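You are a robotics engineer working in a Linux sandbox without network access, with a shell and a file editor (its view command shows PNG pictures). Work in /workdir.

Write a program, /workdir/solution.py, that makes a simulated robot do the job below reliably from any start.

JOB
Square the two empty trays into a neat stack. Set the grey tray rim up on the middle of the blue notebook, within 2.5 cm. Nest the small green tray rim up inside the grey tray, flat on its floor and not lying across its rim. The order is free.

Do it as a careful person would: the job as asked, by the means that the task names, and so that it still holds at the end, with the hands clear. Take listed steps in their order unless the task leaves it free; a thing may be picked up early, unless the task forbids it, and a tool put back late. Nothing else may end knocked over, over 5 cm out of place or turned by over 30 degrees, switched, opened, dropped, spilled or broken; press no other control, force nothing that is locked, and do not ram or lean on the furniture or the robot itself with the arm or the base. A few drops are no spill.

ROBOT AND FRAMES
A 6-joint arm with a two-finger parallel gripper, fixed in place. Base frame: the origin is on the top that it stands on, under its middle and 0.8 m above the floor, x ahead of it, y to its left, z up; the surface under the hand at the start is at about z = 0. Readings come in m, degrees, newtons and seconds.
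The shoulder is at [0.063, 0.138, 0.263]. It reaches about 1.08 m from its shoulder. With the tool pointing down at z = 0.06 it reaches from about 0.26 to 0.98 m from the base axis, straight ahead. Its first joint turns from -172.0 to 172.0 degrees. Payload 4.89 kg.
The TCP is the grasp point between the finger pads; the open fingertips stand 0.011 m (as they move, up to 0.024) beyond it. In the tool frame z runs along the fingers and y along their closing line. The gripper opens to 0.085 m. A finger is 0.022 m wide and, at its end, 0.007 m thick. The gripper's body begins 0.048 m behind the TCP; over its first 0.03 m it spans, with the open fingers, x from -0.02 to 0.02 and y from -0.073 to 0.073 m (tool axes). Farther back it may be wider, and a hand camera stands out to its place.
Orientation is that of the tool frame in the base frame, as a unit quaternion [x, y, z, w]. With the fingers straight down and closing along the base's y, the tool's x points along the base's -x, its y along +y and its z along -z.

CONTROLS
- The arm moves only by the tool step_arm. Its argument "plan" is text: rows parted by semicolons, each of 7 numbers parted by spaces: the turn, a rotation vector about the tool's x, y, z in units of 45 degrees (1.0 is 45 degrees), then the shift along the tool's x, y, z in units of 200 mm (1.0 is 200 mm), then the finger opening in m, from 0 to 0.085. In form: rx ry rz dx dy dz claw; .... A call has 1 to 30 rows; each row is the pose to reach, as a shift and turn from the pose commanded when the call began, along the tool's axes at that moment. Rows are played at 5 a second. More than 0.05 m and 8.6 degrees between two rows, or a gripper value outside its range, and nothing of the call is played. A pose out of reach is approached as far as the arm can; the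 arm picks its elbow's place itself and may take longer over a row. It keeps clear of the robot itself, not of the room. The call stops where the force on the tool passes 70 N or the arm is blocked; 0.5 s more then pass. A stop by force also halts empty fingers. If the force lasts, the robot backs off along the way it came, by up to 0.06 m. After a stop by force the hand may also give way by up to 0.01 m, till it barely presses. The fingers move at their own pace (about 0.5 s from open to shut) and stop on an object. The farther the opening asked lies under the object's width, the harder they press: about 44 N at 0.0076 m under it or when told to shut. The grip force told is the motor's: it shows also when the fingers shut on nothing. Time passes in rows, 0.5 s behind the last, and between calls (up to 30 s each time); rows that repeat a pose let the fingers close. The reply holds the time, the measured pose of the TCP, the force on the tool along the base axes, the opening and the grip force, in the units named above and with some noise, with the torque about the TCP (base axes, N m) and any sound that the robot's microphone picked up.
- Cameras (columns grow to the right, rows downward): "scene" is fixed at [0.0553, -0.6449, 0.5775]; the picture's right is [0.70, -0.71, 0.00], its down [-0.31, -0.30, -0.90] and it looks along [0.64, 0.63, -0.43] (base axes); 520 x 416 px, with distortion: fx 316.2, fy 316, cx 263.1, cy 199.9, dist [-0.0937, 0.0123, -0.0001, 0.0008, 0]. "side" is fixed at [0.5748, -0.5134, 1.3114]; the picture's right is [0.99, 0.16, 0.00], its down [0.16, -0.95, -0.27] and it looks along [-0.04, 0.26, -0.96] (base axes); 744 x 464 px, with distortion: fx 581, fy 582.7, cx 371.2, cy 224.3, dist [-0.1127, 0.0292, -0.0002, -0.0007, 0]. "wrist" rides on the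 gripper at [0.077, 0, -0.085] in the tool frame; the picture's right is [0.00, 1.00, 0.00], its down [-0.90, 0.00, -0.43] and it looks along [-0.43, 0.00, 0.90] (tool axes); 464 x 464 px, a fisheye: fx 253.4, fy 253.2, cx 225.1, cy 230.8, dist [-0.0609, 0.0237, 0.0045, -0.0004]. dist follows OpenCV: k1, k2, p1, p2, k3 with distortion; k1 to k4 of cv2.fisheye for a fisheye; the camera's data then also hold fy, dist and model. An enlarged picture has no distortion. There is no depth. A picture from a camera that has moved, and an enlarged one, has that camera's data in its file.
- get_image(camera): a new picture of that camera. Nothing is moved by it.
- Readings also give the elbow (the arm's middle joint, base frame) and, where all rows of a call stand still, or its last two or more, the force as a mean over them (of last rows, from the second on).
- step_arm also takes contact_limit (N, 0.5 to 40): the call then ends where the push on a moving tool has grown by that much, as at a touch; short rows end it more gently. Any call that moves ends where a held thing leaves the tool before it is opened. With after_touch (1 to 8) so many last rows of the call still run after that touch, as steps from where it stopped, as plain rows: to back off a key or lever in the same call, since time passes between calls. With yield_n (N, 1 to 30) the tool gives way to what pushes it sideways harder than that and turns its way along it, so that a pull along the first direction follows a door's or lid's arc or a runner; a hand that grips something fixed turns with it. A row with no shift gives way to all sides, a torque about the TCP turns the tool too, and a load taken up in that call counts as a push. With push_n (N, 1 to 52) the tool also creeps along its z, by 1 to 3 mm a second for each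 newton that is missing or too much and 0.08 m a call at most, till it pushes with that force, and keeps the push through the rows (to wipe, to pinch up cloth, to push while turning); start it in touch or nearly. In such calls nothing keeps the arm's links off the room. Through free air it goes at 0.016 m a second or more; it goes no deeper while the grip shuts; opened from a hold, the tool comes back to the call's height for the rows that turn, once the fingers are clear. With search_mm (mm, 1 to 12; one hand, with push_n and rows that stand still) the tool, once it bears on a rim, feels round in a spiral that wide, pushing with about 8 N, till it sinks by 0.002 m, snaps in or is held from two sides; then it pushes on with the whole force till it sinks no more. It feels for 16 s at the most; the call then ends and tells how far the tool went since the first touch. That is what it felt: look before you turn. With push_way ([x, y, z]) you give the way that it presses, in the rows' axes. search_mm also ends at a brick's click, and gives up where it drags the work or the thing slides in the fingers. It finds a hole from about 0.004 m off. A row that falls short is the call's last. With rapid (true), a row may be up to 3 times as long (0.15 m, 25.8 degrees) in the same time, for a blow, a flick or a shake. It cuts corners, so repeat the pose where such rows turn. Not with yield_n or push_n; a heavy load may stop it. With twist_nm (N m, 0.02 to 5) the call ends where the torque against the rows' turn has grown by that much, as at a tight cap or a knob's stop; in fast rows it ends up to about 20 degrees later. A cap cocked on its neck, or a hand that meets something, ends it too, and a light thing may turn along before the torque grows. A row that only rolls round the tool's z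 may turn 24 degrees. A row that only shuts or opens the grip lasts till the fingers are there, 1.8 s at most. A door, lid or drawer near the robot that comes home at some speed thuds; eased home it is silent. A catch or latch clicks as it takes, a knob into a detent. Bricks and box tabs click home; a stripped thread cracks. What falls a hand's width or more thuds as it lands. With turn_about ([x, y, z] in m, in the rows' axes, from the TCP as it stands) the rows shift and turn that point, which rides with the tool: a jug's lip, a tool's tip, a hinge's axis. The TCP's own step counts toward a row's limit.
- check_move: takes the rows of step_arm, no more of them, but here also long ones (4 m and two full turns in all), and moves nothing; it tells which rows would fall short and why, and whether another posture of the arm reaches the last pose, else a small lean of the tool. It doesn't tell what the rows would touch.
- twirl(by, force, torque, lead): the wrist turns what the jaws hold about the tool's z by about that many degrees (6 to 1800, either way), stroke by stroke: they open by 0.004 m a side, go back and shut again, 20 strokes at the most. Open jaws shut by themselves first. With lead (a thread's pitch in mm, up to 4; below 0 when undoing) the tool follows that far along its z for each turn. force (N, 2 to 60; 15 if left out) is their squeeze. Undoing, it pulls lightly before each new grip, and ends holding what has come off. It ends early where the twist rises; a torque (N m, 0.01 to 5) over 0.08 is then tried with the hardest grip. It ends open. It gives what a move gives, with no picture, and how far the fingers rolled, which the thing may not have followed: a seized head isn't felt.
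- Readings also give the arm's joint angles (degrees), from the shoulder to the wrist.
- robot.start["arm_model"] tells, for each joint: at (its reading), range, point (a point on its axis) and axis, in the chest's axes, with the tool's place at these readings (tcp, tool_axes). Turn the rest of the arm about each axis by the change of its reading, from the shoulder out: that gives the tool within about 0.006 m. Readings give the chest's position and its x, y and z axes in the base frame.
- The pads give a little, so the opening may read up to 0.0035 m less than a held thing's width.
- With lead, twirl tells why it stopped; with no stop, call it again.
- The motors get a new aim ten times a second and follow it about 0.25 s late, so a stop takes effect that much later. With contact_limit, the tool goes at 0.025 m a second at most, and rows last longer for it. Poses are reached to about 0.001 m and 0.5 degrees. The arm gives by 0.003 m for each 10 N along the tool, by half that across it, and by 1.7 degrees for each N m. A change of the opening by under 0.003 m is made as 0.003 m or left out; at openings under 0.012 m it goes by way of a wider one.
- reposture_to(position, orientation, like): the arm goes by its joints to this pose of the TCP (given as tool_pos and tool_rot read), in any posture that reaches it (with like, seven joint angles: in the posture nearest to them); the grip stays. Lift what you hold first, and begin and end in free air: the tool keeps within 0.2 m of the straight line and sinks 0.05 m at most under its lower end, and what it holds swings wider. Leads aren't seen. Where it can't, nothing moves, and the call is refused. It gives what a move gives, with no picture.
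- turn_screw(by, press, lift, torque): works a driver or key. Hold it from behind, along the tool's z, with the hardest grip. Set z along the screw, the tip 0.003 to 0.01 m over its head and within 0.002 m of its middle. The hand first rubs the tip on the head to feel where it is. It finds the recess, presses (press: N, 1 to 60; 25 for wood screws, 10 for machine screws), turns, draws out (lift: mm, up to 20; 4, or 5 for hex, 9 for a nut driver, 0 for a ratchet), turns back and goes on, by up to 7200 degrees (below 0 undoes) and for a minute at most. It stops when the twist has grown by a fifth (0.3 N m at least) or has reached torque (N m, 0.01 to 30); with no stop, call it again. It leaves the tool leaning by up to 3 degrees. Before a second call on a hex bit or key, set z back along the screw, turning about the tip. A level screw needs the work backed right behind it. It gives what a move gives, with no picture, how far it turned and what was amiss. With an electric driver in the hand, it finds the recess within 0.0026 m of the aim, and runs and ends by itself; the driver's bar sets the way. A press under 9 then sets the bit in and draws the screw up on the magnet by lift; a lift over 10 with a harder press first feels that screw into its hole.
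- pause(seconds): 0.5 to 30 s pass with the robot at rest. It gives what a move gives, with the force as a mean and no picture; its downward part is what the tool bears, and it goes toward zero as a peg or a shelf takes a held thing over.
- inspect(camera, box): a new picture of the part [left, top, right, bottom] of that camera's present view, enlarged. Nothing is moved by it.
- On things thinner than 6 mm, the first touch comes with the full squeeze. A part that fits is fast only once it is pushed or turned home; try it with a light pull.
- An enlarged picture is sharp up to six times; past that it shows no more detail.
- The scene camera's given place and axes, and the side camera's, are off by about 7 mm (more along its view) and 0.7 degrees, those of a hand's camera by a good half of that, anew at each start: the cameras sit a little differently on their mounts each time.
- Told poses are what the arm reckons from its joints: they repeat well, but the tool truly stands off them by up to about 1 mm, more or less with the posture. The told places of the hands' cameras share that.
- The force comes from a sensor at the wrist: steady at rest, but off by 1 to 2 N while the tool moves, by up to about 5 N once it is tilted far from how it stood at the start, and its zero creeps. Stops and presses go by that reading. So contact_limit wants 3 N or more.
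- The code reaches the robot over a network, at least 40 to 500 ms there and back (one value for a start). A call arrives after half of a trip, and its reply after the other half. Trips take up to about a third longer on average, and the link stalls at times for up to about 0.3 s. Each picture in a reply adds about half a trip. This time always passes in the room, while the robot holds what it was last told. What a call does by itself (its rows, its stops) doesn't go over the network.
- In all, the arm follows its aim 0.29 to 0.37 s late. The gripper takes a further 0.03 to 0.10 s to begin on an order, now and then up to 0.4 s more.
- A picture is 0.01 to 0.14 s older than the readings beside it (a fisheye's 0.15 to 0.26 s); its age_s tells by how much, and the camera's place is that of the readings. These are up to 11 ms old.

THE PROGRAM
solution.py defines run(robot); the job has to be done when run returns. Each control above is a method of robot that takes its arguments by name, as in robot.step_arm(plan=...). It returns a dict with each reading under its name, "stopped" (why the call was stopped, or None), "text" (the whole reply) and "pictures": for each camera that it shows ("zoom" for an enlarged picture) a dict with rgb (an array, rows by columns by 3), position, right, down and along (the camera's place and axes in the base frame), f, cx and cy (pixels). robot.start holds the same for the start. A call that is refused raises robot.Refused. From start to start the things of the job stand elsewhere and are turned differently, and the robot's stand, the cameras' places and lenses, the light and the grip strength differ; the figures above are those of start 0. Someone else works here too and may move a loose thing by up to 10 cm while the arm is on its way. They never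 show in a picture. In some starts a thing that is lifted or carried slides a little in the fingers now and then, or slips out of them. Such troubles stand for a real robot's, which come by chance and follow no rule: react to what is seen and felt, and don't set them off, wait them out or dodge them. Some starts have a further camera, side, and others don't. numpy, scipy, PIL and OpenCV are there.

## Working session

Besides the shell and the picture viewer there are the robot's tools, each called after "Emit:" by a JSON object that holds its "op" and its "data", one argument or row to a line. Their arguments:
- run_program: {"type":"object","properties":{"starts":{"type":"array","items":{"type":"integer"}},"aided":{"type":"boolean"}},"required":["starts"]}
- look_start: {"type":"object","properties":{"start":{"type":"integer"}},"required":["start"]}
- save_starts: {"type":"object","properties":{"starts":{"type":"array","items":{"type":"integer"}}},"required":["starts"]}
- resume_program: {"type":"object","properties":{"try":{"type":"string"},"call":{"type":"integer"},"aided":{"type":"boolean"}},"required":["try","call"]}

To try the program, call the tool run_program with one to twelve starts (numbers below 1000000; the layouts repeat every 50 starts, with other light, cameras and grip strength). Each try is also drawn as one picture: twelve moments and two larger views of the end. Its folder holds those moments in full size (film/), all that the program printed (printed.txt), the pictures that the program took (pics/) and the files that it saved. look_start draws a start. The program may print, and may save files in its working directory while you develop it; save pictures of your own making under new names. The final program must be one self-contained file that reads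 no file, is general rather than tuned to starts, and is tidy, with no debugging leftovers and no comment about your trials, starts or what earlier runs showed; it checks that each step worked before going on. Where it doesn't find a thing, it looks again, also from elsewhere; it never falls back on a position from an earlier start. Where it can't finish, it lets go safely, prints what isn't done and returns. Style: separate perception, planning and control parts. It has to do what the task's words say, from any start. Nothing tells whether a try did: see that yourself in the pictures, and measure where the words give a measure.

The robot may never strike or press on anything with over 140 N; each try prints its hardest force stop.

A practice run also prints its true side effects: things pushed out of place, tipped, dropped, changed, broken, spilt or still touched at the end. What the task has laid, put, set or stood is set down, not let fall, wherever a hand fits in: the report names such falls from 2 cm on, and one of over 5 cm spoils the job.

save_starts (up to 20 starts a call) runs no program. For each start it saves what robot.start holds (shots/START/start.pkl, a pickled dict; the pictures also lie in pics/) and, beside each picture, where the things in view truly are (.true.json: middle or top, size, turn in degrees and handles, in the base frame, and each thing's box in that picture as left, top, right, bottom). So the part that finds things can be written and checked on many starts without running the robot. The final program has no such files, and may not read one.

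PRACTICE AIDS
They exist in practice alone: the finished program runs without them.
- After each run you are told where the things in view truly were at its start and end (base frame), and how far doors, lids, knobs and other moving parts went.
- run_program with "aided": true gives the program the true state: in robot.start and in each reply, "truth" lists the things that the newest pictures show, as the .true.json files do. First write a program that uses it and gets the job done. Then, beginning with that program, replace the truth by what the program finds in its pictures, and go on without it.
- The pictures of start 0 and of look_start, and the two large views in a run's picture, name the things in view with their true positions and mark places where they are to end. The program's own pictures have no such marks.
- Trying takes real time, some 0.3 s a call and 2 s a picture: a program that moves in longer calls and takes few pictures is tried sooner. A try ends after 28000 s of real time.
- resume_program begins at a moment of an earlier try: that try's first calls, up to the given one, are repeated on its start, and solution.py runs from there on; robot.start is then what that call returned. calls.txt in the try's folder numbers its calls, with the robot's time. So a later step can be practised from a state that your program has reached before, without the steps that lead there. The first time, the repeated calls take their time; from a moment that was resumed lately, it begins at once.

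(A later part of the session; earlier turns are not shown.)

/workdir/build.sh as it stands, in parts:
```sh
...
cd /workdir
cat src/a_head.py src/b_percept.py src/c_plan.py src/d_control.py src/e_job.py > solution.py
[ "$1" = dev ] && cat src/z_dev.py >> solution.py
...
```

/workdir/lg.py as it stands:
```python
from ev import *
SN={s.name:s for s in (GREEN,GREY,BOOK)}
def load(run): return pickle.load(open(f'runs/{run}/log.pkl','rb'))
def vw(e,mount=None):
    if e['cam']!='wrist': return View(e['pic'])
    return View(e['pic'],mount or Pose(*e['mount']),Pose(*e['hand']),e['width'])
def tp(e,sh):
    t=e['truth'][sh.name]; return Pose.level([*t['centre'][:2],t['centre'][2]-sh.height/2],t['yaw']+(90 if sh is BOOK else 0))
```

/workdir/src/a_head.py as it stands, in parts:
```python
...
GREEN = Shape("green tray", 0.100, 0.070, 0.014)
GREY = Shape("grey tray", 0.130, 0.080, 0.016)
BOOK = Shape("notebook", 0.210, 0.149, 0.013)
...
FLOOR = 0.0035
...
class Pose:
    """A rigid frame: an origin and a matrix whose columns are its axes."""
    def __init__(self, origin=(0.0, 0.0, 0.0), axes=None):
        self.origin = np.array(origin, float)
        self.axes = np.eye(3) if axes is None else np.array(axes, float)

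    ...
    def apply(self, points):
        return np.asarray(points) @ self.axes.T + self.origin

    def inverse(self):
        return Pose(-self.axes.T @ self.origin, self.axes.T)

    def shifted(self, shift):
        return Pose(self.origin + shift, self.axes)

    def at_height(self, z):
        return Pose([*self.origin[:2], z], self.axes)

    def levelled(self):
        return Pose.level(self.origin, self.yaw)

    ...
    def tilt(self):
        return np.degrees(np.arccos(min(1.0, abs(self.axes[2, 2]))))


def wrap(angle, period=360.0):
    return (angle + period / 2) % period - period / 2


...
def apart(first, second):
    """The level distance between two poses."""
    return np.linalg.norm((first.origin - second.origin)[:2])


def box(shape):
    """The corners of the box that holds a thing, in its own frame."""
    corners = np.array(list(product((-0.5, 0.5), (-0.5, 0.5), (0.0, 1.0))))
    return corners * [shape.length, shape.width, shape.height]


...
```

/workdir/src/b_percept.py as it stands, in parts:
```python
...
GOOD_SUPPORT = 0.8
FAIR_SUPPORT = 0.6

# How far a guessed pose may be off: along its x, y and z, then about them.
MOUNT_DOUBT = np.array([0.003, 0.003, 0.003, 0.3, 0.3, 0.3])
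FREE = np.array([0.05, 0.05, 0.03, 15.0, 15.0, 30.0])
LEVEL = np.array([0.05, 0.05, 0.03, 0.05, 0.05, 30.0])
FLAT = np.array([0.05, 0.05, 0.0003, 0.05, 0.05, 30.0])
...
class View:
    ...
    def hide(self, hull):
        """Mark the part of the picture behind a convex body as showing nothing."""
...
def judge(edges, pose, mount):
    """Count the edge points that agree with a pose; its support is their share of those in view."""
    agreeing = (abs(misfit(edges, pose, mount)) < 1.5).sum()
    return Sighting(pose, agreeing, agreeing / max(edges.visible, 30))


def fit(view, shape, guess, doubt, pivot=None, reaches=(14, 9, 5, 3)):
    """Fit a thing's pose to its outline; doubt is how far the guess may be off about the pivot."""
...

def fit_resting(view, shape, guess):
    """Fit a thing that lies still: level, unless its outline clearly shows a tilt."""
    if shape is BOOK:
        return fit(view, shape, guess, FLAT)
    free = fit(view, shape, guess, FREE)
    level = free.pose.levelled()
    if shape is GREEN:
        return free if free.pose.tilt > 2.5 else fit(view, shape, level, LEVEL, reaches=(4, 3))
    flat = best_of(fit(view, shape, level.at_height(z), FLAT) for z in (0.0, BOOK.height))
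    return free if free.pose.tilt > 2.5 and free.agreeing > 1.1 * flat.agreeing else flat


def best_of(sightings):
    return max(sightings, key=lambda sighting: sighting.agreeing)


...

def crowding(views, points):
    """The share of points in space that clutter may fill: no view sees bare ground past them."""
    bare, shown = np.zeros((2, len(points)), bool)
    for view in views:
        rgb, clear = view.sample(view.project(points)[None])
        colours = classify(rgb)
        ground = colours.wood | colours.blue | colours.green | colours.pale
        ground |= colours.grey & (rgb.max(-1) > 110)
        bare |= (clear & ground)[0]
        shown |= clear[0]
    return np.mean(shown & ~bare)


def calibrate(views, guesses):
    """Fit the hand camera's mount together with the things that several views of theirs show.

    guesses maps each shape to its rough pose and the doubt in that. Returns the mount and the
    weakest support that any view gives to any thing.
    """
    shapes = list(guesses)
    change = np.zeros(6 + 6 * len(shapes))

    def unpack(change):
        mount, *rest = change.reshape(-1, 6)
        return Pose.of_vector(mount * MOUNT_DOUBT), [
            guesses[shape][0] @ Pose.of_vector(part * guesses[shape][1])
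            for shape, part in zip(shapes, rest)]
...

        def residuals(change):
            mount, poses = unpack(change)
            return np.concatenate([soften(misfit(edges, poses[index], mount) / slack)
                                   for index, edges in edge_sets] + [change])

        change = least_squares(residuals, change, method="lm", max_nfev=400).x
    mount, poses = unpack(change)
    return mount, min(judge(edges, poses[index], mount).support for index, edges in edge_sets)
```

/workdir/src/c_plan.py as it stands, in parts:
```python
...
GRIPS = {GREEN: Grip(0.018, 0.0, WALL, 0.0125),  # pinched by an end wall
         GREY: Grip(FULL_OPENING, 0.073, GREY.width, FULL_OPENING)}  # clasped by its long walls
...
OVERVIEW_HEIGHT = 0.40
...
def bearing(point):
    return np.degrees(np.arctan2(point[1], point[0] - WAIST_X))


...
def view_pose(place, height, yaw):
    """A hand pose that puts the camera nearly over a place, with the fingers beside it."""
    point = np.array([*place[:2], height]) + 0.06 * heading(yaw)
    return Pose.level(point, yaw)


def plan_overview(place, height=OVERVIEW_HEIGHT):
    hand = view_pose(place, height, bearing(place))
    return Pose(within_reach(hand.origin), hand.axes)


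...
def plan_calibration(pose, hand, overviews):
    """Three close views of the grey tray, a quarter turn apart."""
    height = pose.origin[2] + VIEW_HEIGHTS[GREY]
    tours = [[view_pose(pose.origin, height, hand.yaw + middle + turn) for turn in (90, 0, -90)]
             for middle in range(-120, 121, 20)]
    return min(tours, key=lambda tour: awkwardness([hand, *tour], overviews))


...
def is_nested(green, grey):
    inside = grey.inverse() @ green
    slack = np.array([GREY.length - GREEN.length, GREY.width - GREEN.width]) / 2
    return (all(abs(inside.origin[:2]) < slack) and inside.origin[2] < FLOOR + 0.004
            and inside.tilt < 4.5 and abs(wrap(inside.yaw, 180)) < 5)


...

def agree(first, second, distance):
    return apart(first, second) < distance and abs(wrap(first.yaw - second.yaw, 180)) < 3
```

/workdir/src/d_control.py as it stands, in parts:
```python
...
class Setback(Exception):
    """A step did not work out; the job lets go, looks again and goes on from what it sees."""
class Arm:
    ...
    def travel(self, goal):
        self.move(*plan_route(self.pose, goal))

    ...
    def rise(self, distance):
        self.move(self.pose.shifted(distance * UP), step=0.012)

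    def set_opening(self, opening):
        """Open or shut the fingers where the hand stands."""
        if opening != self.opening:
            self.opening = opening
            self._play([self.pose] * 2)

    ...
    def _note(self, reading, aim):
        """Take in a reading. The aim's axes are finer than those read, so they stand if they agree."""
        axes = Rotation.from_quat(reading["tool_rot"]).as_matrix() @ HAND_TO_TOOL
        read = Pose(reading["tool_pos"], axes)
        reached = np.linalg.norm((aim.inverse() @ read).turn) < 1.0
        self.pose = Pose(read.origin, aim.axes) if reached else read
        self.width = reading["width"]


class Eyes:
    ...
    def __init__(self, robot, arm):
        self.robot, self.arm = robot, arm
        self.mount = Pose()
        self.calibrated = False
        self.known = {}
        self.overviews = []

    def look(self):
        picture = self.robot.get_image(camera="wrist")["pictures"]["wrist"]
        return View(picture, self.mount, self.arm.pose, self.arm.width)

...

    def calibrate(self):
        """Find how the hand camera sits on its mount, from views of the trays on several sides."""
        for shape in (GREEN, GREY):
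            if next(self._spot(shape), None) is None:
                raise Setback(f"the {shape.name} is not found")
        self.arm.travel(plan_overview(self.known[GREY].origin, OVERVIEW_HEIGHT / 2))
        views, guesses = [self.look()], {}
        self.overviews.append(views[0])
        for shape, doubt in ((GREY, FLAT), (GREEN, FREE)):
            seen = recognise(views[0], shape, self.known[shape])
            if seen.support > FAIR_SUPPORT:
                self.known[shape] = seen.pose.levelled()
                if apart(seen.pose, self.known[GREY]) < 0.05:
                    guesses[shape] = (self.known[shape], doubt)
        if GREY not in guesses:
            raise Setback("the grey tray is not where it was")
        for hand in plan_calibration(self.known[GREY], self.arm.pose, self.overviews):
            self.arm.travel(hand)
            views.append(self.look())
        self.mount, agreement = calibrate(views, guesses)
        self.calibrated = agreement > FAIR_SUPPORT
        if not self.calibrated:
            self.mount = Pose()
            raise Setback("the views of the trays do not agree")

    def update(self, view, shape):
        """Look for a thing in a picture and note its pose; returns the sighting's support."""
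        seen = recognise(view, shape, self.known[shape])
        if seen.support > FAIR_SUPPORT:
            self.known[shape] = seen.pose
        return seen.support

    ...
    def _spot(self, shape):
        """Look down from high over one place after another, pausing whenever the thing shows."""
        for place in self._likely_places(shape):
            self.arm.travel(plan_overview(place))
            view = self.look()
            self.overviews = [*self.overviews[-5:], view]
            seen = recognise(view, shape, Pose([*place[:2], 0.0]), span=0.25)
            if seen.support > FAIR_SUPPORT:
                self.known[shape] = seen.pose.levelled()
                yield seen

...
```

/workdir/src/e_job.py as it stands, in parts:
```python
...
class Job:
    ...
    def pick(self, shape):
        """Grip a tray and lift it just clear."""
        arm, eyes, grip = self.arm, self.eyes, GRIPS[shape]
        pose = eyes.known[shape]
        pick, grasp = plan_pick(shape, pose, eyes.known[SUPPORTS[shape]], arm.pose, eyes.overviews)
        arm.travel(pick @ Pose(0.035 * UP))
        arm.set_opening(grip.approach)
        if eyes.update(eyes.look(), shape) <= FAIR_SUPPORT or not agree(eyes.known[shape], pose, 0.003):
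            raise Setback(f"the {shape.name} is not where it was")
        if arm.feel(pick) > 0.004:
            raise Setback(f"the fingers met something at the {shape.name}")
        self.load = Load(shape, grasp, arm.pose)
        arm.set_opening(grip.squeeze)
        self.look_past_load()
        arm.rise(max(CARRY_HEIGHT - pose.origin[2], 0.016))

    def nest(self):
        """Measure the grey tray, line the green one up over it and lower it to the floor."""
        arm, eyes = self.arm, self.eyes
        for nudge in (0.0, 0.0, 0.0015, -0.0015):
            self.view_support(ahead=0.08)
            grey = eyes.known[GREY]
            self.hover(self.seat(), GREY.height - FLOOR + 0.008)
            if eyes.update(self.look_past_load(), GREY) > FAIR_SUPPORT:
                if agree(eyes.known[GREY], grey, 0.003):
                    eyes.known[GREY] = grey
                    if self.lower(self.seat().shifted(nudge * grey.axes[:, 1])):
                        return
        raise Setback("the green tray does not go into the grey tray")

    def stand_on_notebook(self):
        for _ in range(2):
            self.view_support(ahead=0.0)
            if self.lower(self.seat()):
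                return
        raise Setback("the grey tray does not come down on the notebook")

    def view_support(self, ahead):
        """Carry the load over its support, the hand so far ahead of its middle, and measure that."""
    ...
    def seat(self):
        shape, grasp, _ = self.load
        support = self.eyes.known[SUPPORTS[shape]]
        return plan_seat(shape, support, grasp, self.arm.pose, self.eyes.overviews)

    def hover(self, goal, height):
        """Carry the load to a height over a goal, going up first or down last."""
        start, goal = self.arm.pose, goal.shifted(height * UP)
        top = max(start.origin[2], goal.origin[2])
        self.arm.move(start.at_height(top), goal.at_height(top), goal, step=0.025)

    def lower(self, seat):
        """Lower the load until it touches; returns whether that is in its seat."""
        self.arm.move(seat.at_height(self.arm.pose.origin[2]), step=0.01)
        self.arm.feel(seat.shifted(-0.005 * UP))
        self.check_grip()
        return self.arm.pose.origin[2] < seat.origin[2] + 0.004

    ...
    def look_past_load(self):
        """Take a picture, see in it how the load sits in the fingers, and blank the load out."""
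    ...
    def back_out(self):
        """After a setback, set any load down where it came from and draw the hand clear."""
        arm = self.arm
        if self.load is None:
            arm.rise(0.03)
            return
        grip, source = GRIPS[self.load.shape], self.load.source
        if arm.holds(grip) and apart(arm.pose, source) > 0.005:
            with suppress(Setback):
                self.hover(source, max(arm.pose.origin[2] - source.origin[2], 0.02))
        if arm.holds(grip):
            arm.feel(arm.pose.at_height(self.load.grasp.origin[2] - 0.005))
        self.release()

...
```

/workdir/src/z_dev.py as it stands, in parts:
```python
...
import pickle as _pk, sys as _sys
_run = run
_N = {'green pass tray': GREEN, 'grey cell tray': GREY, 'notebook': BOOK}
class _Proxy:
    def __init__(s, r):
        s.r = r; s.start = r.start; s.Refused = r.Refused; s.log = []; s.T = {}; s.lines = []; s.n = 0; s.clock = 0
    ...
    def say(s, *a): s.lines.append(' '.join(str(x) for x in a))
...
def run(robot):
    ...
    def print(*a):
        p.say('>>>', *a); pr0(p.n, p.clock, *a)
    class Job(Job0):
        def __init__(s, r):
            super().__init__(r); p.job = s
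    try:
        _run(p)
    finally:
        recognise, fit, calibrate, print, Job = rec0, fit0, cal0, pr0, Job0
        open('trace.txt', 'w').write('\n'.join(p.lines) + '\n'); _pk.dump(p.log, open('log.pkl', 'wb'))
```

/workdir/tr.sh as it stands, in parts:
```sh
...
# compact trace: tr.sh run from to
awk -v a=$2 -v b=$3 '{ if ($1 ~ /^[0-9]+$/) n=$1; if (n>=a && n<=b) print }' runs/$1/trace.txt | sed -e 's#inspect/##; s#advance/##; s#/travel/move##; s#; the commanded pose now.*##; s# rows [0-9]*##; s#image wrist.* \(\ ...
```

View /workdir/view/a.png

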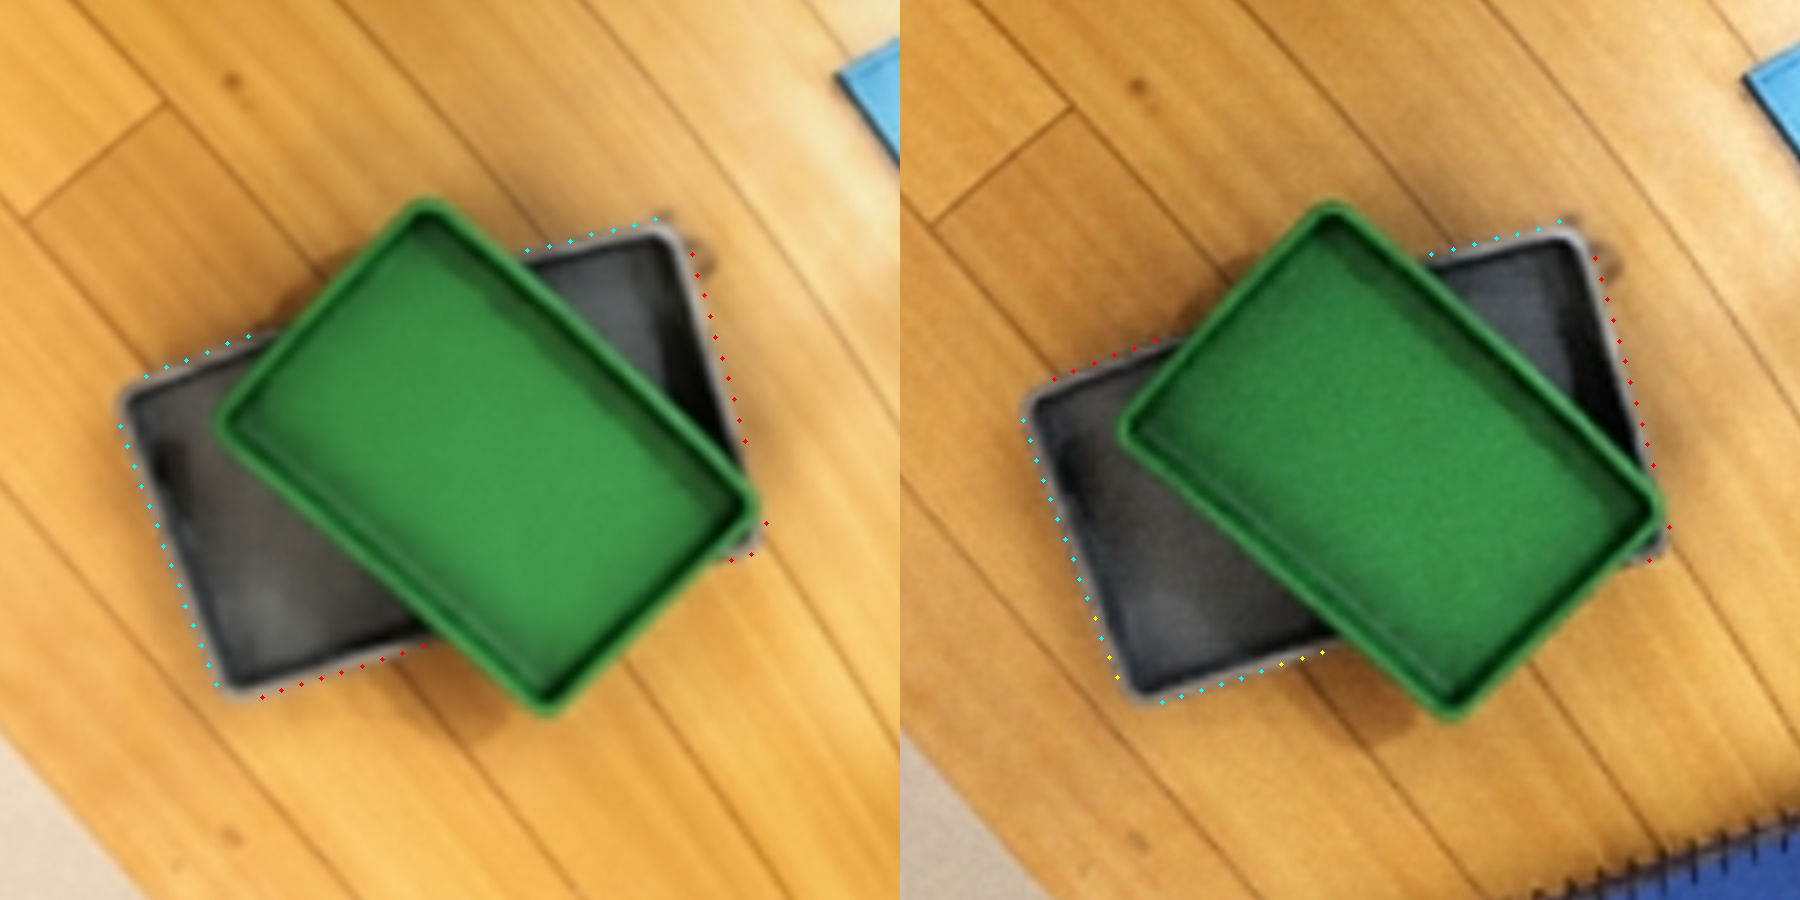

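```bash
cd /workdir && python3 - <<'E'
s=open('src/b_percept.py').read()
old=s[s.index('def fit_resting('):s.index('def best_of(')]
new='''def fit_resting(view, shape, guess):
    """Fit a thing that lies still: level, unless its outline shows a clear tilt."""
    if shape is BOOK:
        return fit(view, shape, guess, FLAT)
    free = fit(view, shape, guess, FREE)
    level = fit(view, shape, free.pose.levelled(), LEVEL, reaches=(6, 4, 3))
    return free if free.pose.tilt > 3.5 and free.agreeing >= level.agreeing else level


'''
s=s.replace(old,new)
s=s.replace('MOUNT_DOUBT = np.array([0.003, 0.003, 0.003, 0.3, 0.3, 0.3])','MOUNT_DOUBT = np.array([0.004, 0.004, 0.006, 0.4, 0.4, 0.4])')
open('src/b_percept.py','w').write(s)
E
cat > t8.py <<'E'
from lg import *
import collections,glob,os
R=collections.defaultdict(list)
def E(s,g):
    d=g.inverse()@s.pose; return [*(d.origin*1000),wrap(d.yaw,180),d.tilt,s.support]
for run in sorted(glob.glob('runs/00[789]_*')):
    L=load(os.path.basename(run))
    if len(L)>40: L=L[:4]
    for k,e in enumerate(L):
        if e['cam']!='wrist': continue
        tag=e['tag'].replace('inspect/','').replace('advance/','').replace('/look_past_load','L').replace('/look','')
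        for sh in (GREEN,GREY,BOOK):
            if sh.name not in e['truth']: continue
            g=tp(e,sh)
            if np.linalg.norm(g.origin[:2]-e['hand'][0][:2])>0.11 or (e['load'] and e['load'][0]==sh.name) or tag in('pickL',): continue
            if e['load'] and e['load'][0]==GREY.name and sh is not BOOK: continue
            v=vw(e)
            if e['load']: v.hide((Pose(*e['hand'])@Pose(*e['load'][1:]).inverse()).apply(box(SN[e['load'][0]])))
            key=(tag,sh.name,'early' if k<12 else 'late')
            if tag in('nestL','pick'): s=fit(v,sh,g,FLAT)
            else: s=fit_resting(v,sh,g)
            R[key].append(E(s,g)+[fit(v,sh,g,FREE).pose.tilt])
for k,v in R.items():
    v=np.array(v); print(k,len(v),'max|err|',abs(v[:,:5]).max(0).round(1),'minsup %.2f'%v[:,5].min(),'free tilt max %.1f'%v[:,6].max())
E
python3 t8.py; grep -h mount runs/00[789]*/trace.txt
```

```text
('calibrate/_spot', 'green tray', 'early') 34 max|err| [ 6.7  8.5 16.7  2.1 22.3] minsup 0.88 free tilt max 22.3
('calibrate/_spot', 'grey tray', 'early') 34 max|err| [ 5.4  8.  12.4  0.4  4.3] minsup 0.91 free tilt max 4.3
('calibrate', 'green tray', 'early') 62 max|err| [ 7.   7.  13.5  1.7 13.1] minsup 0.86 free tilt max 13.1
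('calibrate', 'grey tray', 'early') 62 max|err| [ 6.3  6.7 11.   0.5  0. ] minsup 0.96 free tilt max 3.0
('locate/_measure', 'green tray', 'early') 30 max|err| [1.1 0.6 1.3 0.6 0. ] minsup 0.97 free tilt max 1.1
('locate/_measure', 'grey tray', 'early') 30 max|err| [0.6 1.1 1.  0.5 0. ] minsup 0.89 free tilt max 3.2
('pick', 'green tray', 'early') 15 max|err| [1.  0.9 0.8 0.6 0. ] minsup 0.96 free tilt max 2.4
('pick', 'grey tray', 'early') 15 max|err| [0.9 1.2 0.4 0.6 0. ] minsup 0.90 free tilt max 6.1
('nest/view_supportL', 'grey tray', 'early') 15 max|err| [0.8 0.9 0.9 0.3 0. ] minsup 0.91 free tilt max 0.8
('nestL', 'grey tray', 'late') 16 max|err| [0.9 1.8 0.1 2.4 0. ] minsup 0.88 free tilt max 8.6
('locate/_measure', 'green tray', 'late') 77 max|err| [1.2 1.8 2.6 0.7 5.1] minsup 0.82 free tilt max 5.9
('locate/_measure', 'grey tray', 'late') 77 max|err| [1.4 1.5 2.7 0.9 0. ] minsup 0.91 free tilt max 2.6
('locate/_spot', 'notebook', 'late') 15 max|err| [1.  3.8 0.3 0.6 0. ] minsup 1.00 free tilt max 1.8
('locate/_measure', 'notebook', 'late') 61 max|err| [1.1 3.8 1.3 0.7 0. ] minsup 0.97 free tilt max 0.6
('pick', 'green tray', 'late') 16 max|err| [1.1 2.  0.8 0.5 0. ] minsup 0.69 free tilt max 2.0
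('pick', 'grey tray', 'late') 16 max|err| [1.1 1.2 0.9 0.6 0. ] minsup 1.00 free tilt max 0.6
('stand_on_notebook/view_supportL', 'notebook', 'late') 15 max|err| [1.1 4.  1.4 0.6 0. ] minsup 0.94 free tilt max 1.5
('calibrate/_spot', 'notebook', 'early') 1 max|err| [3.5 4.3 0.3 0.4 0. ] minsup 1.00 free tilt max 1.2
('calibrate', 'notebook', 'early') 1 max|err| [0.6 1.7 0.1 0.5 0. ] minsup 0.97 free tilt max 0.3
('nest/view_supportL', 'notebook', 'early') 1 max|err| [0.2 1.5 0.1 0.5 0. ] minsup 0.80 free tilt max 0.4
('nest/view_supportL', 'grey tray', 'late') 1 max|err| [0.5 0.4 0.5 0.2 0. ] minsup 1.00 free tilt max 0.2
    mount [-2.9  0.3  0.5] [0.19 0.16 0.11] 0.92
    mount [ 0.3 -5.7 -2.8] [0.05 0.14 0.06] 0.86
    mount [2.4 5.6 1.5] [-0.18  0.04  0.04] 0.84
    mount [-2.9  3.7  5.4] [-0.21  0.4   0.19] 0.91
    mount [ 1.8 -1.4 -2.4] [-0.43  0.45  0.21] 0.92
    mount [0.5 2.5 3.1] [-0.28  0.27  0.1 ] 0.94
    mount [ 1.4  2.9 -3.3] [-0.4   0.16  0.04] 0.92
    mount [-1.2  1.5  1. ] [-0.57  0.41  0.18] 0.91
    mount [-0.5 -3.5 -1.7] [-0.07  0.29  0.15] 0.92
    mount [ 0.6 -3.1 -2.6] [-0.11  0.15  0.03] 0.94
    mount [ 1.4 -1.  -0.5] [-0.29  0.02 -0.06] 0.87
    mount [-1.4  2.8 -2.8] [-0.28 -0.21 -0.03] 0.94
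    mount [-2.1 -2.7 -2.8] [0.13 0.41 0.18] 0.87
    mount [ 0.9 -2.  -2.2] [0.11 0.06 0.03] 0.88
    mount [-2.5 -3.  -2.3] [-0.11  0.14  0.06] 0.88
```

```bash
cd /workdir && python3 - <<'E'
s=open('src/b_percept.py').read()
s=s.replace('''    guesses maps each shape to its rough pose and the doubt in that. Returns the mount and the
    weakest support that any view gives to any thing.
''','''    guesses maps each shape to its rough pose and the doubt in that. Returns the mount and the
    support in the view that agrees least.
''')
old=s[s.index('    return mount, min(judge('):]
new='''    agreeing = [judge(edges, poses[index], mount).agreeing for index, edges in edge_sets]
    visible = [edges.visible for _, edges in edge_sets]
    agreeing, visible = np.reshape([agreeing, visible], (2, len(shapes), -1)).sum(1)
    return mount, min(agreeing / np.maximum(visible, FEWEST_POINTS))

'''
s=s.replace(old,new)
s=s.replace('max(edges.visible, 30)','max(edges.visible, FEWEST_POINTS)').replace('FAIR_SUPPORT = 0.6\n','FAIR_SUPPORT = 0.6\nFEWEST_POINTS = 30\n')
old=s[s.index('def crowding('):]
s=s.replace('def crowding(','''def still_there(view, shape, pose):
    """Whether a thing shows at the pose that was measured before."""
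    seen = fit(view, shape, pose, FLAT)
    return (seen.support > FAIR_SUPPORT and apart(seen.pose, pose) < 0.0035
            and abs(wrap(seen.pose.yaw - pose.yaw)) < 4)


def crowding(''')
open('src/b_percept.py','w').write(s)

s=open('src/c_plan.py').read()
s=s[:s.index('def agree(')].rstrip()+'\n\n'
s=s.replace('inside.tilt < 4.5 and','inside.tilt < 7 and')
s=s.replace('''def plan_overview(place, height=OVERVIEW_HEIGHT):
    hand = view_pose(place, height, bearing(place))
''','''def plan_overview(place, height, attempt):
    """A view from high over a place, turned another way at each attempt."""
    hand = view_pose(place, height, bearing(place) + (0, -50, 30)[attempt % 3])
''')
open('src/c_plan.py','w').write(s)

s=open('src/d_control.py').read()
old=s[s.index('    def calibrate(self):'):s.index('    def update(self')]
new='''    def calibrate(self):
        """Find how the hand camera sits on its mount, from views of the trays on several sides."""
        for shape in (GREEN, GREY):
            if not any(self._spot(shape)):
                raise Setback(f"the {shape.name} is not found")
        self.arm.travel(plan_overview(self.known[GREY].origin, OVERVIEW_HEIGHT / 2, self.attempt))
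        views = [self.look()]
        self.overviews += views
        if min(self.update(views[0], shape) for shape in (GREY,)) <= FAIR_SUPPORT:
            raise Setback("the grey tray is not where it was")
        guesses = {GREY: (self.known[GREY].levelled().at_height(0.0), FLAT)}
        if self.update(views[0], GREEN) > FAIR_SUPPORT and apart(*self.trays()) < 0.05:
            guesses[GREEN] = (self.known[GREEN].levelled(), FREE)
        for hand in plan_calibration(guesses[GREY][0], self.arm.pose, self.overviews):
            self.arm.travel(hand)
            views.append(self.look())
        mount, agreement = calibrate(views, guesses)
        if agreement <= FAIR_SUPPORT:
            raise Setback("the views of the trays do not agree")
        self.mount, self.calibrated = mount, True

'''
new=new.replace("min(self.update(views[0], shape) for shape in (GREY,))","self.update(views[0], GREY)").replace("if self.update(views[0], GREEN) > FAIR_SUPPORT and apart(*self.trays()) < 0.05:","if (self.update(views[0], GREEN) > FAIR_SUPPORT\n                and apart(self.known[GREEN], self.known[GREY]) < 0.05):")
s=s.replace(old,new)
s=s.replace('self.arm.travel(plan_overview(place))','self.arm.travel(plan_overview(place, OVERVIEW_HEIGHT, self.attempt))')
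s=s.replace('        self.calibrated = False\n','        self.calibrated = False\n        self.attempt = 0\n')
open('src/d_control.py','w').write(s)

s=open('src/e_job.py').read()
s=s.replace("        if eyes.update(eyes.look(), shape) <= FAIR_SUPPORT or not agree(eyes.known[shape], pose, 0.003):\n","        if not still_there(eyes.look(), shape, pose):\n")
old=s[s.index('    def nest(self):'):s.index('    def stand_on_notebook')]
new='''    def nest(self):
        """Measure the grey tray, line the green one up over it and lower it to the floor."""
        for nudge in (0.0, 0.0, 0.0015, -0.0015):
            self.view_support(ahead=0.08)
            grey = self.eyes.known[GREY]
            self.hover(self.seat(), GREY.height - FLOOR + 0.008)
            if still_there(self.look_past_load(), GREY, grey):
                if self.lower(self.seat().shifted(nudge * grey.axes[:, 1])):
                    return
        raise Setback("the green tray does not go into the grey tray")

'''
s=s.replace(old,new)
s=s.replace('''        arm = self.arm
        if self.load is None:''','''        arm = self.arm
        self.eyes.attempt += 1
        if self.load is None:''')
open('src/e_job.py','w').write(s)

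import pickle
tab={}
for k in range(30): tab[tuple(pickle.load(open(f'shots/{k}/start.pkl','rb'))['tool_pos'][:2])]=k
s=open('src/z_dev.py').read()
s=s.replace('''            super().__init__(r); p.job = s
''','''            super().__init__(r); p.job = s
            k = min(_STARTS, key=lambda q: np.linalg.norm(np.subtract(q, r.start['tool_pos'][:2])))
            s.faults = list(_FAULTS.get(_STARTS[k], ())); s.cache = {}
        def fault(s, where):
            if not s.faults or s.faults[0][0] != where: return
            _, kind, *a = s.faults.pop(0); p.say('!!! fault', where, kind, a); arm = s.arm
            if kind == 'fake':
                for sh in a[0]: s.eyes.known[sh] = s.eyes.known[sh].shifted([a[1], a[2], 0])
            if kind == 'drop':
                sh = s.load.shape; seat = s.seat(); g = s.load.grasp
                s.hover(seat @ g.inverse() @ Pose.level([a[0], a[1], 0], a[2]) @ g, a[3])
                arm.set_opening(0.085 if sh is GREY else 0.022); arm.rise(0.012); arm.set_opening(GRIPS[sh].squeeze)
        def pick(s, sh):
            s.fault('pick ' + sh.name[:4]); super().pick(sh)
        def nest(s):
            s.fault('nest'); super().nest()
        def stand_on_notebook(s):
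            s.fault('stand'); super().stand_on_notebook()
''')
s=s.replace('_run = run\n','_run = run\n_STARTS = %r\n#FAULTS\n'%tab)
open('src/z_dev.py','w').write(s)
E
cat > build.sh <<'E'
#!/bin/sh
cd /workdir
cat src/a_head.py src/b_percept.py src/c_plan.py src/d_control.py src/e_job.py > solution.py
if [ "$1" = dev ]; then cat src/z_dev.py >> solution.py; echo "_FAULTS = {}" >> solution.py; [ -n "$2" ] && cat $2 >> solution.py; fi
python3 -c "import solution" && wc -l solution.py
E
cat > f1.py <<'E'
_FAULTS = {15: [('nest','drop',0,0.009,0,0.017), ('stand','drop',0.10,0,0,0.012)],
           20: [('nest','drop',0.025,0,0,0.017), ('stand','drop',0,0.085,0,0.012)],
           22: [('nest','drop',0,0,18,0.017), ('nest','drop',0.0,0.06,30,0.028), ('stand','fake',[BOOK],0.07,0.06)],
           23: [('pick gree','fake',[GREEN,GREY],-0.05,-0.08), ('nest','fake',[GREY],0.03,-0.08), ('nest','drop',-0.022,0.0,0,0.017), ('pick grey','fake',[GREEN,GREY],0.05,0.08)]}
E
./build.sh dev f1.py
```

```text
1047 solution.py
```

Emit:
{"op": "run_program", "data": {
  "starts": [15,20,22,23],
  "aided": true
}}

```text
start 15: the program ran to its end; ended at 191 s after 113 calls; force stops 0; side effects: none; picture: runs/010_start15/film.png
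truly, at the start (base frame, m): grey cell tray middle [0.35, -0.22, 0.008], turned 70.0 degrees; notebook middle [0.686, -0.247, 0.007], turned 117.0 degrees; green pass tray middle [0.355, -0.211, 0.023], turned 10.0 degrees; soldering iron middle [0.491, -0.023, 0.139], turned 94.0 degrees
truly, at the end (base frame, m): grey cell tray middle [0.686, -0.244, 0.021], turned 27.0 degrees; notebook middle [0.686, -0.247, 0.007], turned 117.0 degrees; green pass tray middle [0.689, -0.243, 0.024], turned 27.0 degrees; antistatic brush middle [0.865, -0.082, 0.008], turned 0.0 degrees; tweezers middle [0.615, -0.033, 0.004], turned 0.0 degrees; hot plate switch middle [0.908, -0.058, 0.03], turned to -12.0 degrees (shut -12.0, open 12.0); tweezers arm middle [0.616, -0.031, 0.007], turned to -0.0 degrees (shut 0.0, open 2.0); alligator clip lever middle [0.662, 0.026, 0.063], turned to -0.1 degrees (shut 0.0, open 22.0); alligator clip middle [0.662, 0.034, 0.06], turned to 0.0 degrees (shut 0.0, open 90.0); bare circuit board middle [0.553, -0.069, 0.004], turned -180.0 degrees; solder paste syringe middle [0.628, 0.0, 0.015], turned 0.0 degrees; reflow hot plate middle [0.87, 0.01, 0.036], turned 0.0 degrees; prototype circuit board middle [0.546, -0.017, 0.051], turned 2.0 degrees; syringe plunger middle [0.572, 0.001, 0.017], slid to 0.0 (shut 0.0, open 0.027); alligator clip lever middle [0.549, 0.007, 0.058], turned to -0.2 degrees (shut -3.0, open 22.0); resistor middle [0.531, -0.036, 0.004], turned 0.0 degrees
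truly, parts that move: alligator clip lever turns from -3 (shut) to 22 (open) degrees: -0.2 at the start, -0.2 to -0.2 on the way, -0.2 at the end; alligator clip turns from 0 (shut) to 90 (open) degrees: -0 at the start, -0 to -0 on the way, 0 at the end; alligator clip lever turns from -3 (shut) to 22 (open) degrees: -0.2 at the start, -0.2 to -0.2 on the way, -0.2 at the end; syringe plunger slides from 0 (shut) to 27 (open) mm: 0 at the start, 0 to 0 on the way, 0 at the end; tweezers arm turns from 0 (shut) to 2 (open) degrees: -0 at the start, -0 to -0 on the way, -0 at the end; helping hands bar turns from 0 (shut) to 35 (open) degrees: 0 at the start, 0 to 0 on the way, 0 at the end; alligator clip lever turns from 0 (shut) to 22 (open) degrees: -0.1 at the start, -0.1 to -0.1 on the way, -0.1 at the end; alligator clip turns from 0 (shut) to 90 (open) degrees: -0 at the start, -0 to -0 on the way, -0 at the end
29 51.6 Setback: the green tray is not in the fingers.
75 128.9 Setback: the grey tray is not in the fingers.
113 191.0 Done: the trays are nested and stand on the middle of the notebook.

start 20: the program ran to its end; ended at 170 s after 113 calls; force stops 0; side effects: none; picture: runs/010_start20/film.png
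truly, at the start (base frame, m): grey cell tray middle [0.35, -0.22, 0.008], turned 70.0 degrees; notebook middle [0.543, -0.249, 0.007], turned -16.0 degrees; green pass tray middle [0.355, -0.211, 0.023], turned 10.0 degrees; soldering iron middle [0.491, -0.023, 0.139], turned 94.0 degrees; prototype circuit board middle [0.546, -0.017, 0.051], turned 2.0 degrees; alligator clip lever middle [0.549, 0.007, 0.058], turned to -0.2 degrees (shut -3.0, open 22.0); alligator clip middle [0.549, 0.021, 0.055], turned to -0.0 degrees (shut 0.0, open 90.0); alligator clip lever middle [0.662, 0.026, 0.063], turned to -0.1 degrees (shut 0.0, open 22.0); helping hands bar middle [0.602, 0.056, 0.067], turned to 0.0 degrees (shut 0.0, open 35.0); bare circuit board middle [0.553, -0.069, 0.004], turned -180.0 degrees; tweezers arm middle [0.616, -0.031, 0.007], turned to -0.0 degrees (shut 0.0, open 2.0); iron rest middle [0.448, 0.007, 0.099], turned 0.0 degrees; tweezers middle [0.615, -0.033, 0.004], turned 0.0 degrees; solder paste syringe middle [0.628, 0.0, 0.015], turned 0.0 degrees; helping hands stand middle [0.608, 0.065, 0.033], turned 0.0 degrees; silicone work mat middle [0.55, 0.059, 0.006], turned 0.0 degrees
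truly, at the end (base frame, m): grey cell tray middle [0.546, -0.249, 0.021], turned 74.0 degrees; notebook middle [0.543, -0.249, 0.007], turned -16.0 degrees; green pass tray middle [0.546, -0.245, 0.024], turned 74.0 degrees; bare circuit board middle [0.553, -0.069, 0.004], turned -180.0 degrees; soldering iron middle [0.491, -0.023, 0.139], turned 94.0 degrees; prototype circuit board middle [0.546, -0.017, 0.051], turned 2.0 degrees; tweezers middle [0.615, -0.033, 0.004], turned 0.0 degrees; tweezers arm middle [0.616, -0.031, 0.007], turned to -0.0 degrees (shut 0.0, open 2.0); alligator clip lever middle [0.549, 0.007, 0.058], turned to -0.2 degrees (shut -3.0, open 22.0); syringe plunger middle [0.572, 0.001, 0.017], slid to 0.0 (shut 0.0, open 0.027); alligator clip middle [0.549, 0.021, 0.055], turned to -0.0 degrees (shut 0.0, open 90.0); solder paste syringe middle [0.628, 0.0, 0.015], turned 0.0 degrees; helping hands bar middle [0.602, 0.056, 0.067], turned to 0.0 degrees (shut 0.0, open 35.0); iron rest middle [0.448, 0.007, 0.099], turned 0.0 degrees; helping hands stand middle [0.608, 0.065, 0.033], turned 0.0 degrees; silicone work mat middle [0.55, 0.059, 0.006], turned 0.0 degrees
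truly, parts that move: alligator clip lever turns from -3 (shut) to 22 (open) degrees: -0.2 at the start, -0.2 to -0.2 on the way, -0.2 at the end; alligator clip turns from 0 (shut) to 90 (open) degrees: -0 at the start, -0 to -0 on the way, -0 at the end; alligator clip lever turns from 0 (shut) to 22 (open) degrees: -0.1 at the start, -0.1 to -0.1 on the way, -0.1 at the end; helping hands bar turns from 0 (shut) to 35 (open) degrees: 0 at the start, 0 to 0 on the way, 0 at the end; tweezers arm turns from 0 (shut) to 2 (open) degrees: -0 at the start, -0 to -0 on the way, -0 at the end; alligator clip lever turns from -3 (shut) to 22 (open) degrees: -0.2 at the start, -0.2 to -0.2 on the way, -0.2 at the end; syringe plunger slides from 0 (shut) to 27 (open) mm: 0 at the start, 0 to 0 on the way, 0 at the end; temperature dial turns from -120 (shut) to 120 (open) degrees: -120 at the start, -120 to -120 on the way, -120 at the end
29 44.7 Setback: the green tray is not in the fingers.
75 113.3 Setback: the grey tray is not in the fingers.
113 169.7 Done: the trays are nested and stand on the middle of the notebook.

start 22: the program ran to its end; ended at 187 s after 139 calls; force stops 0; side effects: none; picture: runs/010_start22/film.png
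truly, at the start (base frame, m): grey cell tray middle [0.3, -0.22, 0.008], turned 70.0 degrees; notebook middle [0.685, -0.248, 0.007], turned 81.0 degrees; green pass tray middle [0.305, -0.211, 0.023], turned 10.0 degrees; soldering iron middle [0.441, -0.023, 0.139], turned 94.0 degrees; iron rest middle [0.398, 0.007, 0.099], turned 0.0 degrees; prototype circuit board middle [0.496, -0.017, 0.051], turned 2.0 degrees; alligator clip lever middle [0.499, 0.007, 0.058], turned to -0.2 degrees (shut -3.0, open 22.0); bare circuit board middle [0.503, -0.069, 0.004], turned -180.0 degrees; alligator clip middle [0.499, 0.021, 0.055], turned to -0.0 degrees (shut 0.0, open 90.0); syringe plunger middle [0.522, 0.001, 0.017], slid to 0.0 (shut 0.0, open 0.027); tweezers arm middle [0.566, -0.031, 0.007], turned to -0.0 degrees (shut 0.0, open 2.0); helping hands bar middle [0.552, 0.056, 0.067], turned to 0.0 degrees (shut 0.0, open 35.0); tweezers middle [0.565, -0.033, 0.004], turned 0.0 degrees; solder paste syringe middle [0.578, 0.0, 0.015], turned 0.0 degrees; iron cord middle [0.164, -0.014, 0.051]; alligator clip lever middle [0.612, 0.026, 0.063], turned to -0.1 degrees (shut 0.0, open 22.0)
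truly, at the end (base frame, m): grey cell tray middle [0.3, -0.22, 0.008], turned 70.0 degrees; notebook middle [0.685, -0.248, 0.007], turned 81.0 degrees; green pass tray middle [0.243, -0.197, 0.018], turned 96.0 degrees; soldering iron middle [0.441, -0.023, 0.139], turned 94.0 degrees; iron rest middle [0.398, 0.007, 0.099], turned 0.0 degrees; bare circuit board middle [0.503, -0.069, 0.004], turned -180.0 degrees; prototype circuit board middle [0.496, -0.017, 0.051], turned 2.0 degrees; alligator clip lever middle [0.499, 0.007, 0.058], turned to -0.2 degrees (shut -3.0, open 22.0); alligator clip middle [0.499, 0.021, 0.055], turned to -0.0 degrees (shut 0.0, open 90.0); iron cord middle [0.164, -0.014, 0.051]; syringe plunger middle [0.522, 0.001, 0.017], slid to 0.0 (shut 0.0, open 0.027); tweezers arm middle [0.566, -0.031, 0.007], turned to -0.0 degrees (shut 0.0, open 2.0); tweezers middle [0.565, -0.033, 0.004], turned 0.0 degrees; solder paste syringe middle [0.578, 0.0, 0.015], turned 0.0 degrees; helping hands bar middle [0.552, 0.056, 0.067], turned to 0.0 degrees (shut 0.0, open 35.0); silicone work mat middle [0.5, 0.059, 0.006], turned 0.0 degrees
truly, parts that move: alligator clip lever turns from -3 (shut) to 22 (open) degrees: -0.2 at the start, -0.2 to -0.2 on the way, -0.2 at the end; alligator clip turns from 0 (shut) to 90 (open) degrees: -0 at the start, -0 to -0 on the way, -0 at the end; syringe plunger slides from 0 (shut) to 27 (open) mm: 0 at the start, 0 to 0 on the way, 0 at the end; tweezers arm turns from 0 (shut) to 2 (open) degrees: -0 at the start, -0 to -0 on the way, -0 at the end; helping hands bar turns from 0 (shut) to 35 (open) degrees: 0 at the start, 0 to 0 on the way, 0 at the end; alligator clip lever turns from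 0 (shut) to 22 (open) degrees: -0.1 at the start, -0.1 to -0.1 on the way, -0.1 at the end; alligator clip lever turns from -3 (shut) to 22 (open) degrees: -0.2 at the start, -0.2 to -0.2 on the way, -0.2 at the end; alligator clip turns from 0 (shut) to 90 (open) degrees: -0 at the start, -0 to -0 on the way, -0 at the end
29 44.7 Setback: the green tray is not in the fingers.
49 71.4 Setback: the green tray is not in the fingers.
61 89.5 Setback: the arm fell short of its goal.
67 97.1 Setback: the arm fell short of its goal.
73 104.6 Setback: the arm fell short of its goal.
79 112.2 Setback: the arm fell short of its goal.
85 119.8 Setback: the arm fell short of its goal.
91 127.5 Setback: the arm fell short of its goal.
97 135.0 Setback: the arm fell short of its goal.
103 142.7 Setback: the arm fell short of its goal.
109 150.2 Setback: the arm fell short of its goal.
115 157.7 Setback: the arm fell short of its goal.
121 165.2 Setback: the arm fell short of its goal.
127 172.7 Setback: the arm fell short of its goal.
133 180.2 Setback: the arm fell short of its goal.
139 187.4 Not done: the green tray is not seen flat inside the grey tray.
139 187.4 Not done: the grey tray is not seen on the middle of the notebook.

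start 23: the program ran to its end; ended at 120 s after 82 calls; force stops 2, the hardest at 89 N; side effects: none; picture: runs/010_start23/film.png
truly, at the start (base frame, m): grey cell tray middle [0.4, -0.22, 0.008], turned 70.0 degrees; notebook middle [0.63, -0.273, 0.007], turned -102.0 degrees; green pass tray middle [0.405, -0.211, 0.023], turned 10.0 degrees; soldering iron middle [0.541, -0.023, 0.139], turned 94.0 degrees; extractor arm middle [0.364, 0.226, 0.257], turned to 0.0 degrees (shut 0.0, open 40.0); helping hands bar middle [0.652, 0.056, 0.067], turned to 0.0 degrees (shut 0.0, open 35.0); alligator clip middle [0.599, 0.021, 0.055], turned to -0.0 degrees (shut 0.0, open 90.0); alligator clip lever middle [0.599, 0.007, 0.058], turned to -0.2 degrees (shut -3.0, open 22.0); prototype circuit board middle [0.596, -0.017, 0.051], turned 2.0 degrees; alligator clip lever middle [0.712, 0.026, 0.063], turned to -0.1 degrees (shut 0.0, open 22.0); alligator clip middle [0.712, 0.034, 0.06], turned to 0.0 degrees (shut 0.0, open 90.0); iron rest middle [0.498, 0.007, 0.099], turned 0.0 degrees; screwdriver middle [0.576, 0.185, 0.013], turned 0.0 degrees; helping hands stand middle [0.658, 0.065, 0.033], turned 0.0 degrees; used solder braid middle [0.618, 0.161, 0.004], turned 0.0 degrees; silicone work mat middle [0.6, 0.059, 0.006], turned 0.0 degrees
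truly, at the end (base frame, m): grey cell tray middle [0.631, -0.276, 0.021], turned 168.0 degrees; notebook middle [0.63, -0.273, 0.007], turned -102.0 degrees; green pass tray middle [0.627, -0.275, 0.024], turned 168.0 degrees; bare circuit board middle [0.603, -0.069, 0.004], turned -180.0 degrees; tweezers middle [0.665, -0.033, 0.004], turned 0.0 degrees; tweezers arm middle [0.666, -0.031, 0.007], turned to -0.0 degrees (shut 0.0, open 2.0); prototype circuit board middle [0.596, -0.017, 0.051], turned 2.0 degrees; soldering iron middle [0.541, -0.023, 0.139], turned 94.0 degrees; resistor middle [0.581, -0.036, 0.004], turned 0.0 degrees; solder paste syringe middle [0.678, 0.0, 0.015], turned 0.0 degrees; alligator clip lever middle [0.599, 0.007, 0.058], turned to -0.2 degrees (shut -3.0, open 22.0); syringe plunger middle [0.622, 0.001, 0.017], slid to 0.0 (shut 0.0, open 0.027); alligator clip lever middle [0.712, 0.026, 0.063], turned to -0.1 degrees (shut 0.0, open 22.0); alligator clip middle [0.712, 0.034, 0.06], turned to 0.0 degrees (shut 0.0, open 90.0); alligator clip middle [0.599, 0.021, 0.055], turned to -0.0 degrees (shut 0.0, open 90.0); antistatic brush middle [0.915, -0.082, 0.008], turned 0.0 degrees
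truly, parts that move: extractor arm turns from 0 (shut) to 40 (open) degrees: 0 at the start, 0 to 0 on the way, 0 at the end; helping hands bar turns from 0 (shut) to 35 (open) degrees: 0 at the start, 0 to 0 on the way, 0 at the end; alligator clip turns from 0 (shut) to 90 (open) degrees: -0 at the start, -0 to -0 on the way, -0 at the end; alligator clip lever turns from -3 (shut) to 22 (open) degrees: -0.2 at the start, -0.2 to -0.2 on the way, -0.2 at the end; alligator clip lever turns from 0 (shut) to 22 (open) degrees: -0.1 at the start, -0.1 to -0.1 on the way, -0.1 at the end; alligator clip turns from 0 (shut) to 90 (open) degrees: 0 at the start, 0 to 0 on the way, 0 at the end; extractor switch turns from -12 (shut) to 12 (open) degrees: -12 at the start, -12 to -12 on the way, -12 at the end; extractor fan turns from 0 (shut) to 360 (open) degrees: -0 at the start, -0 to -0 on the way, -0 at the end
3 4.2 Setback: the arm was stopped on its way.
6 8.4 Setback: the arm was stopped on its way.
26 38.4 Setback: the green tray is not where it was.
82 120.3 Done: the trays are nested and stand on the middle of the notebook.
```

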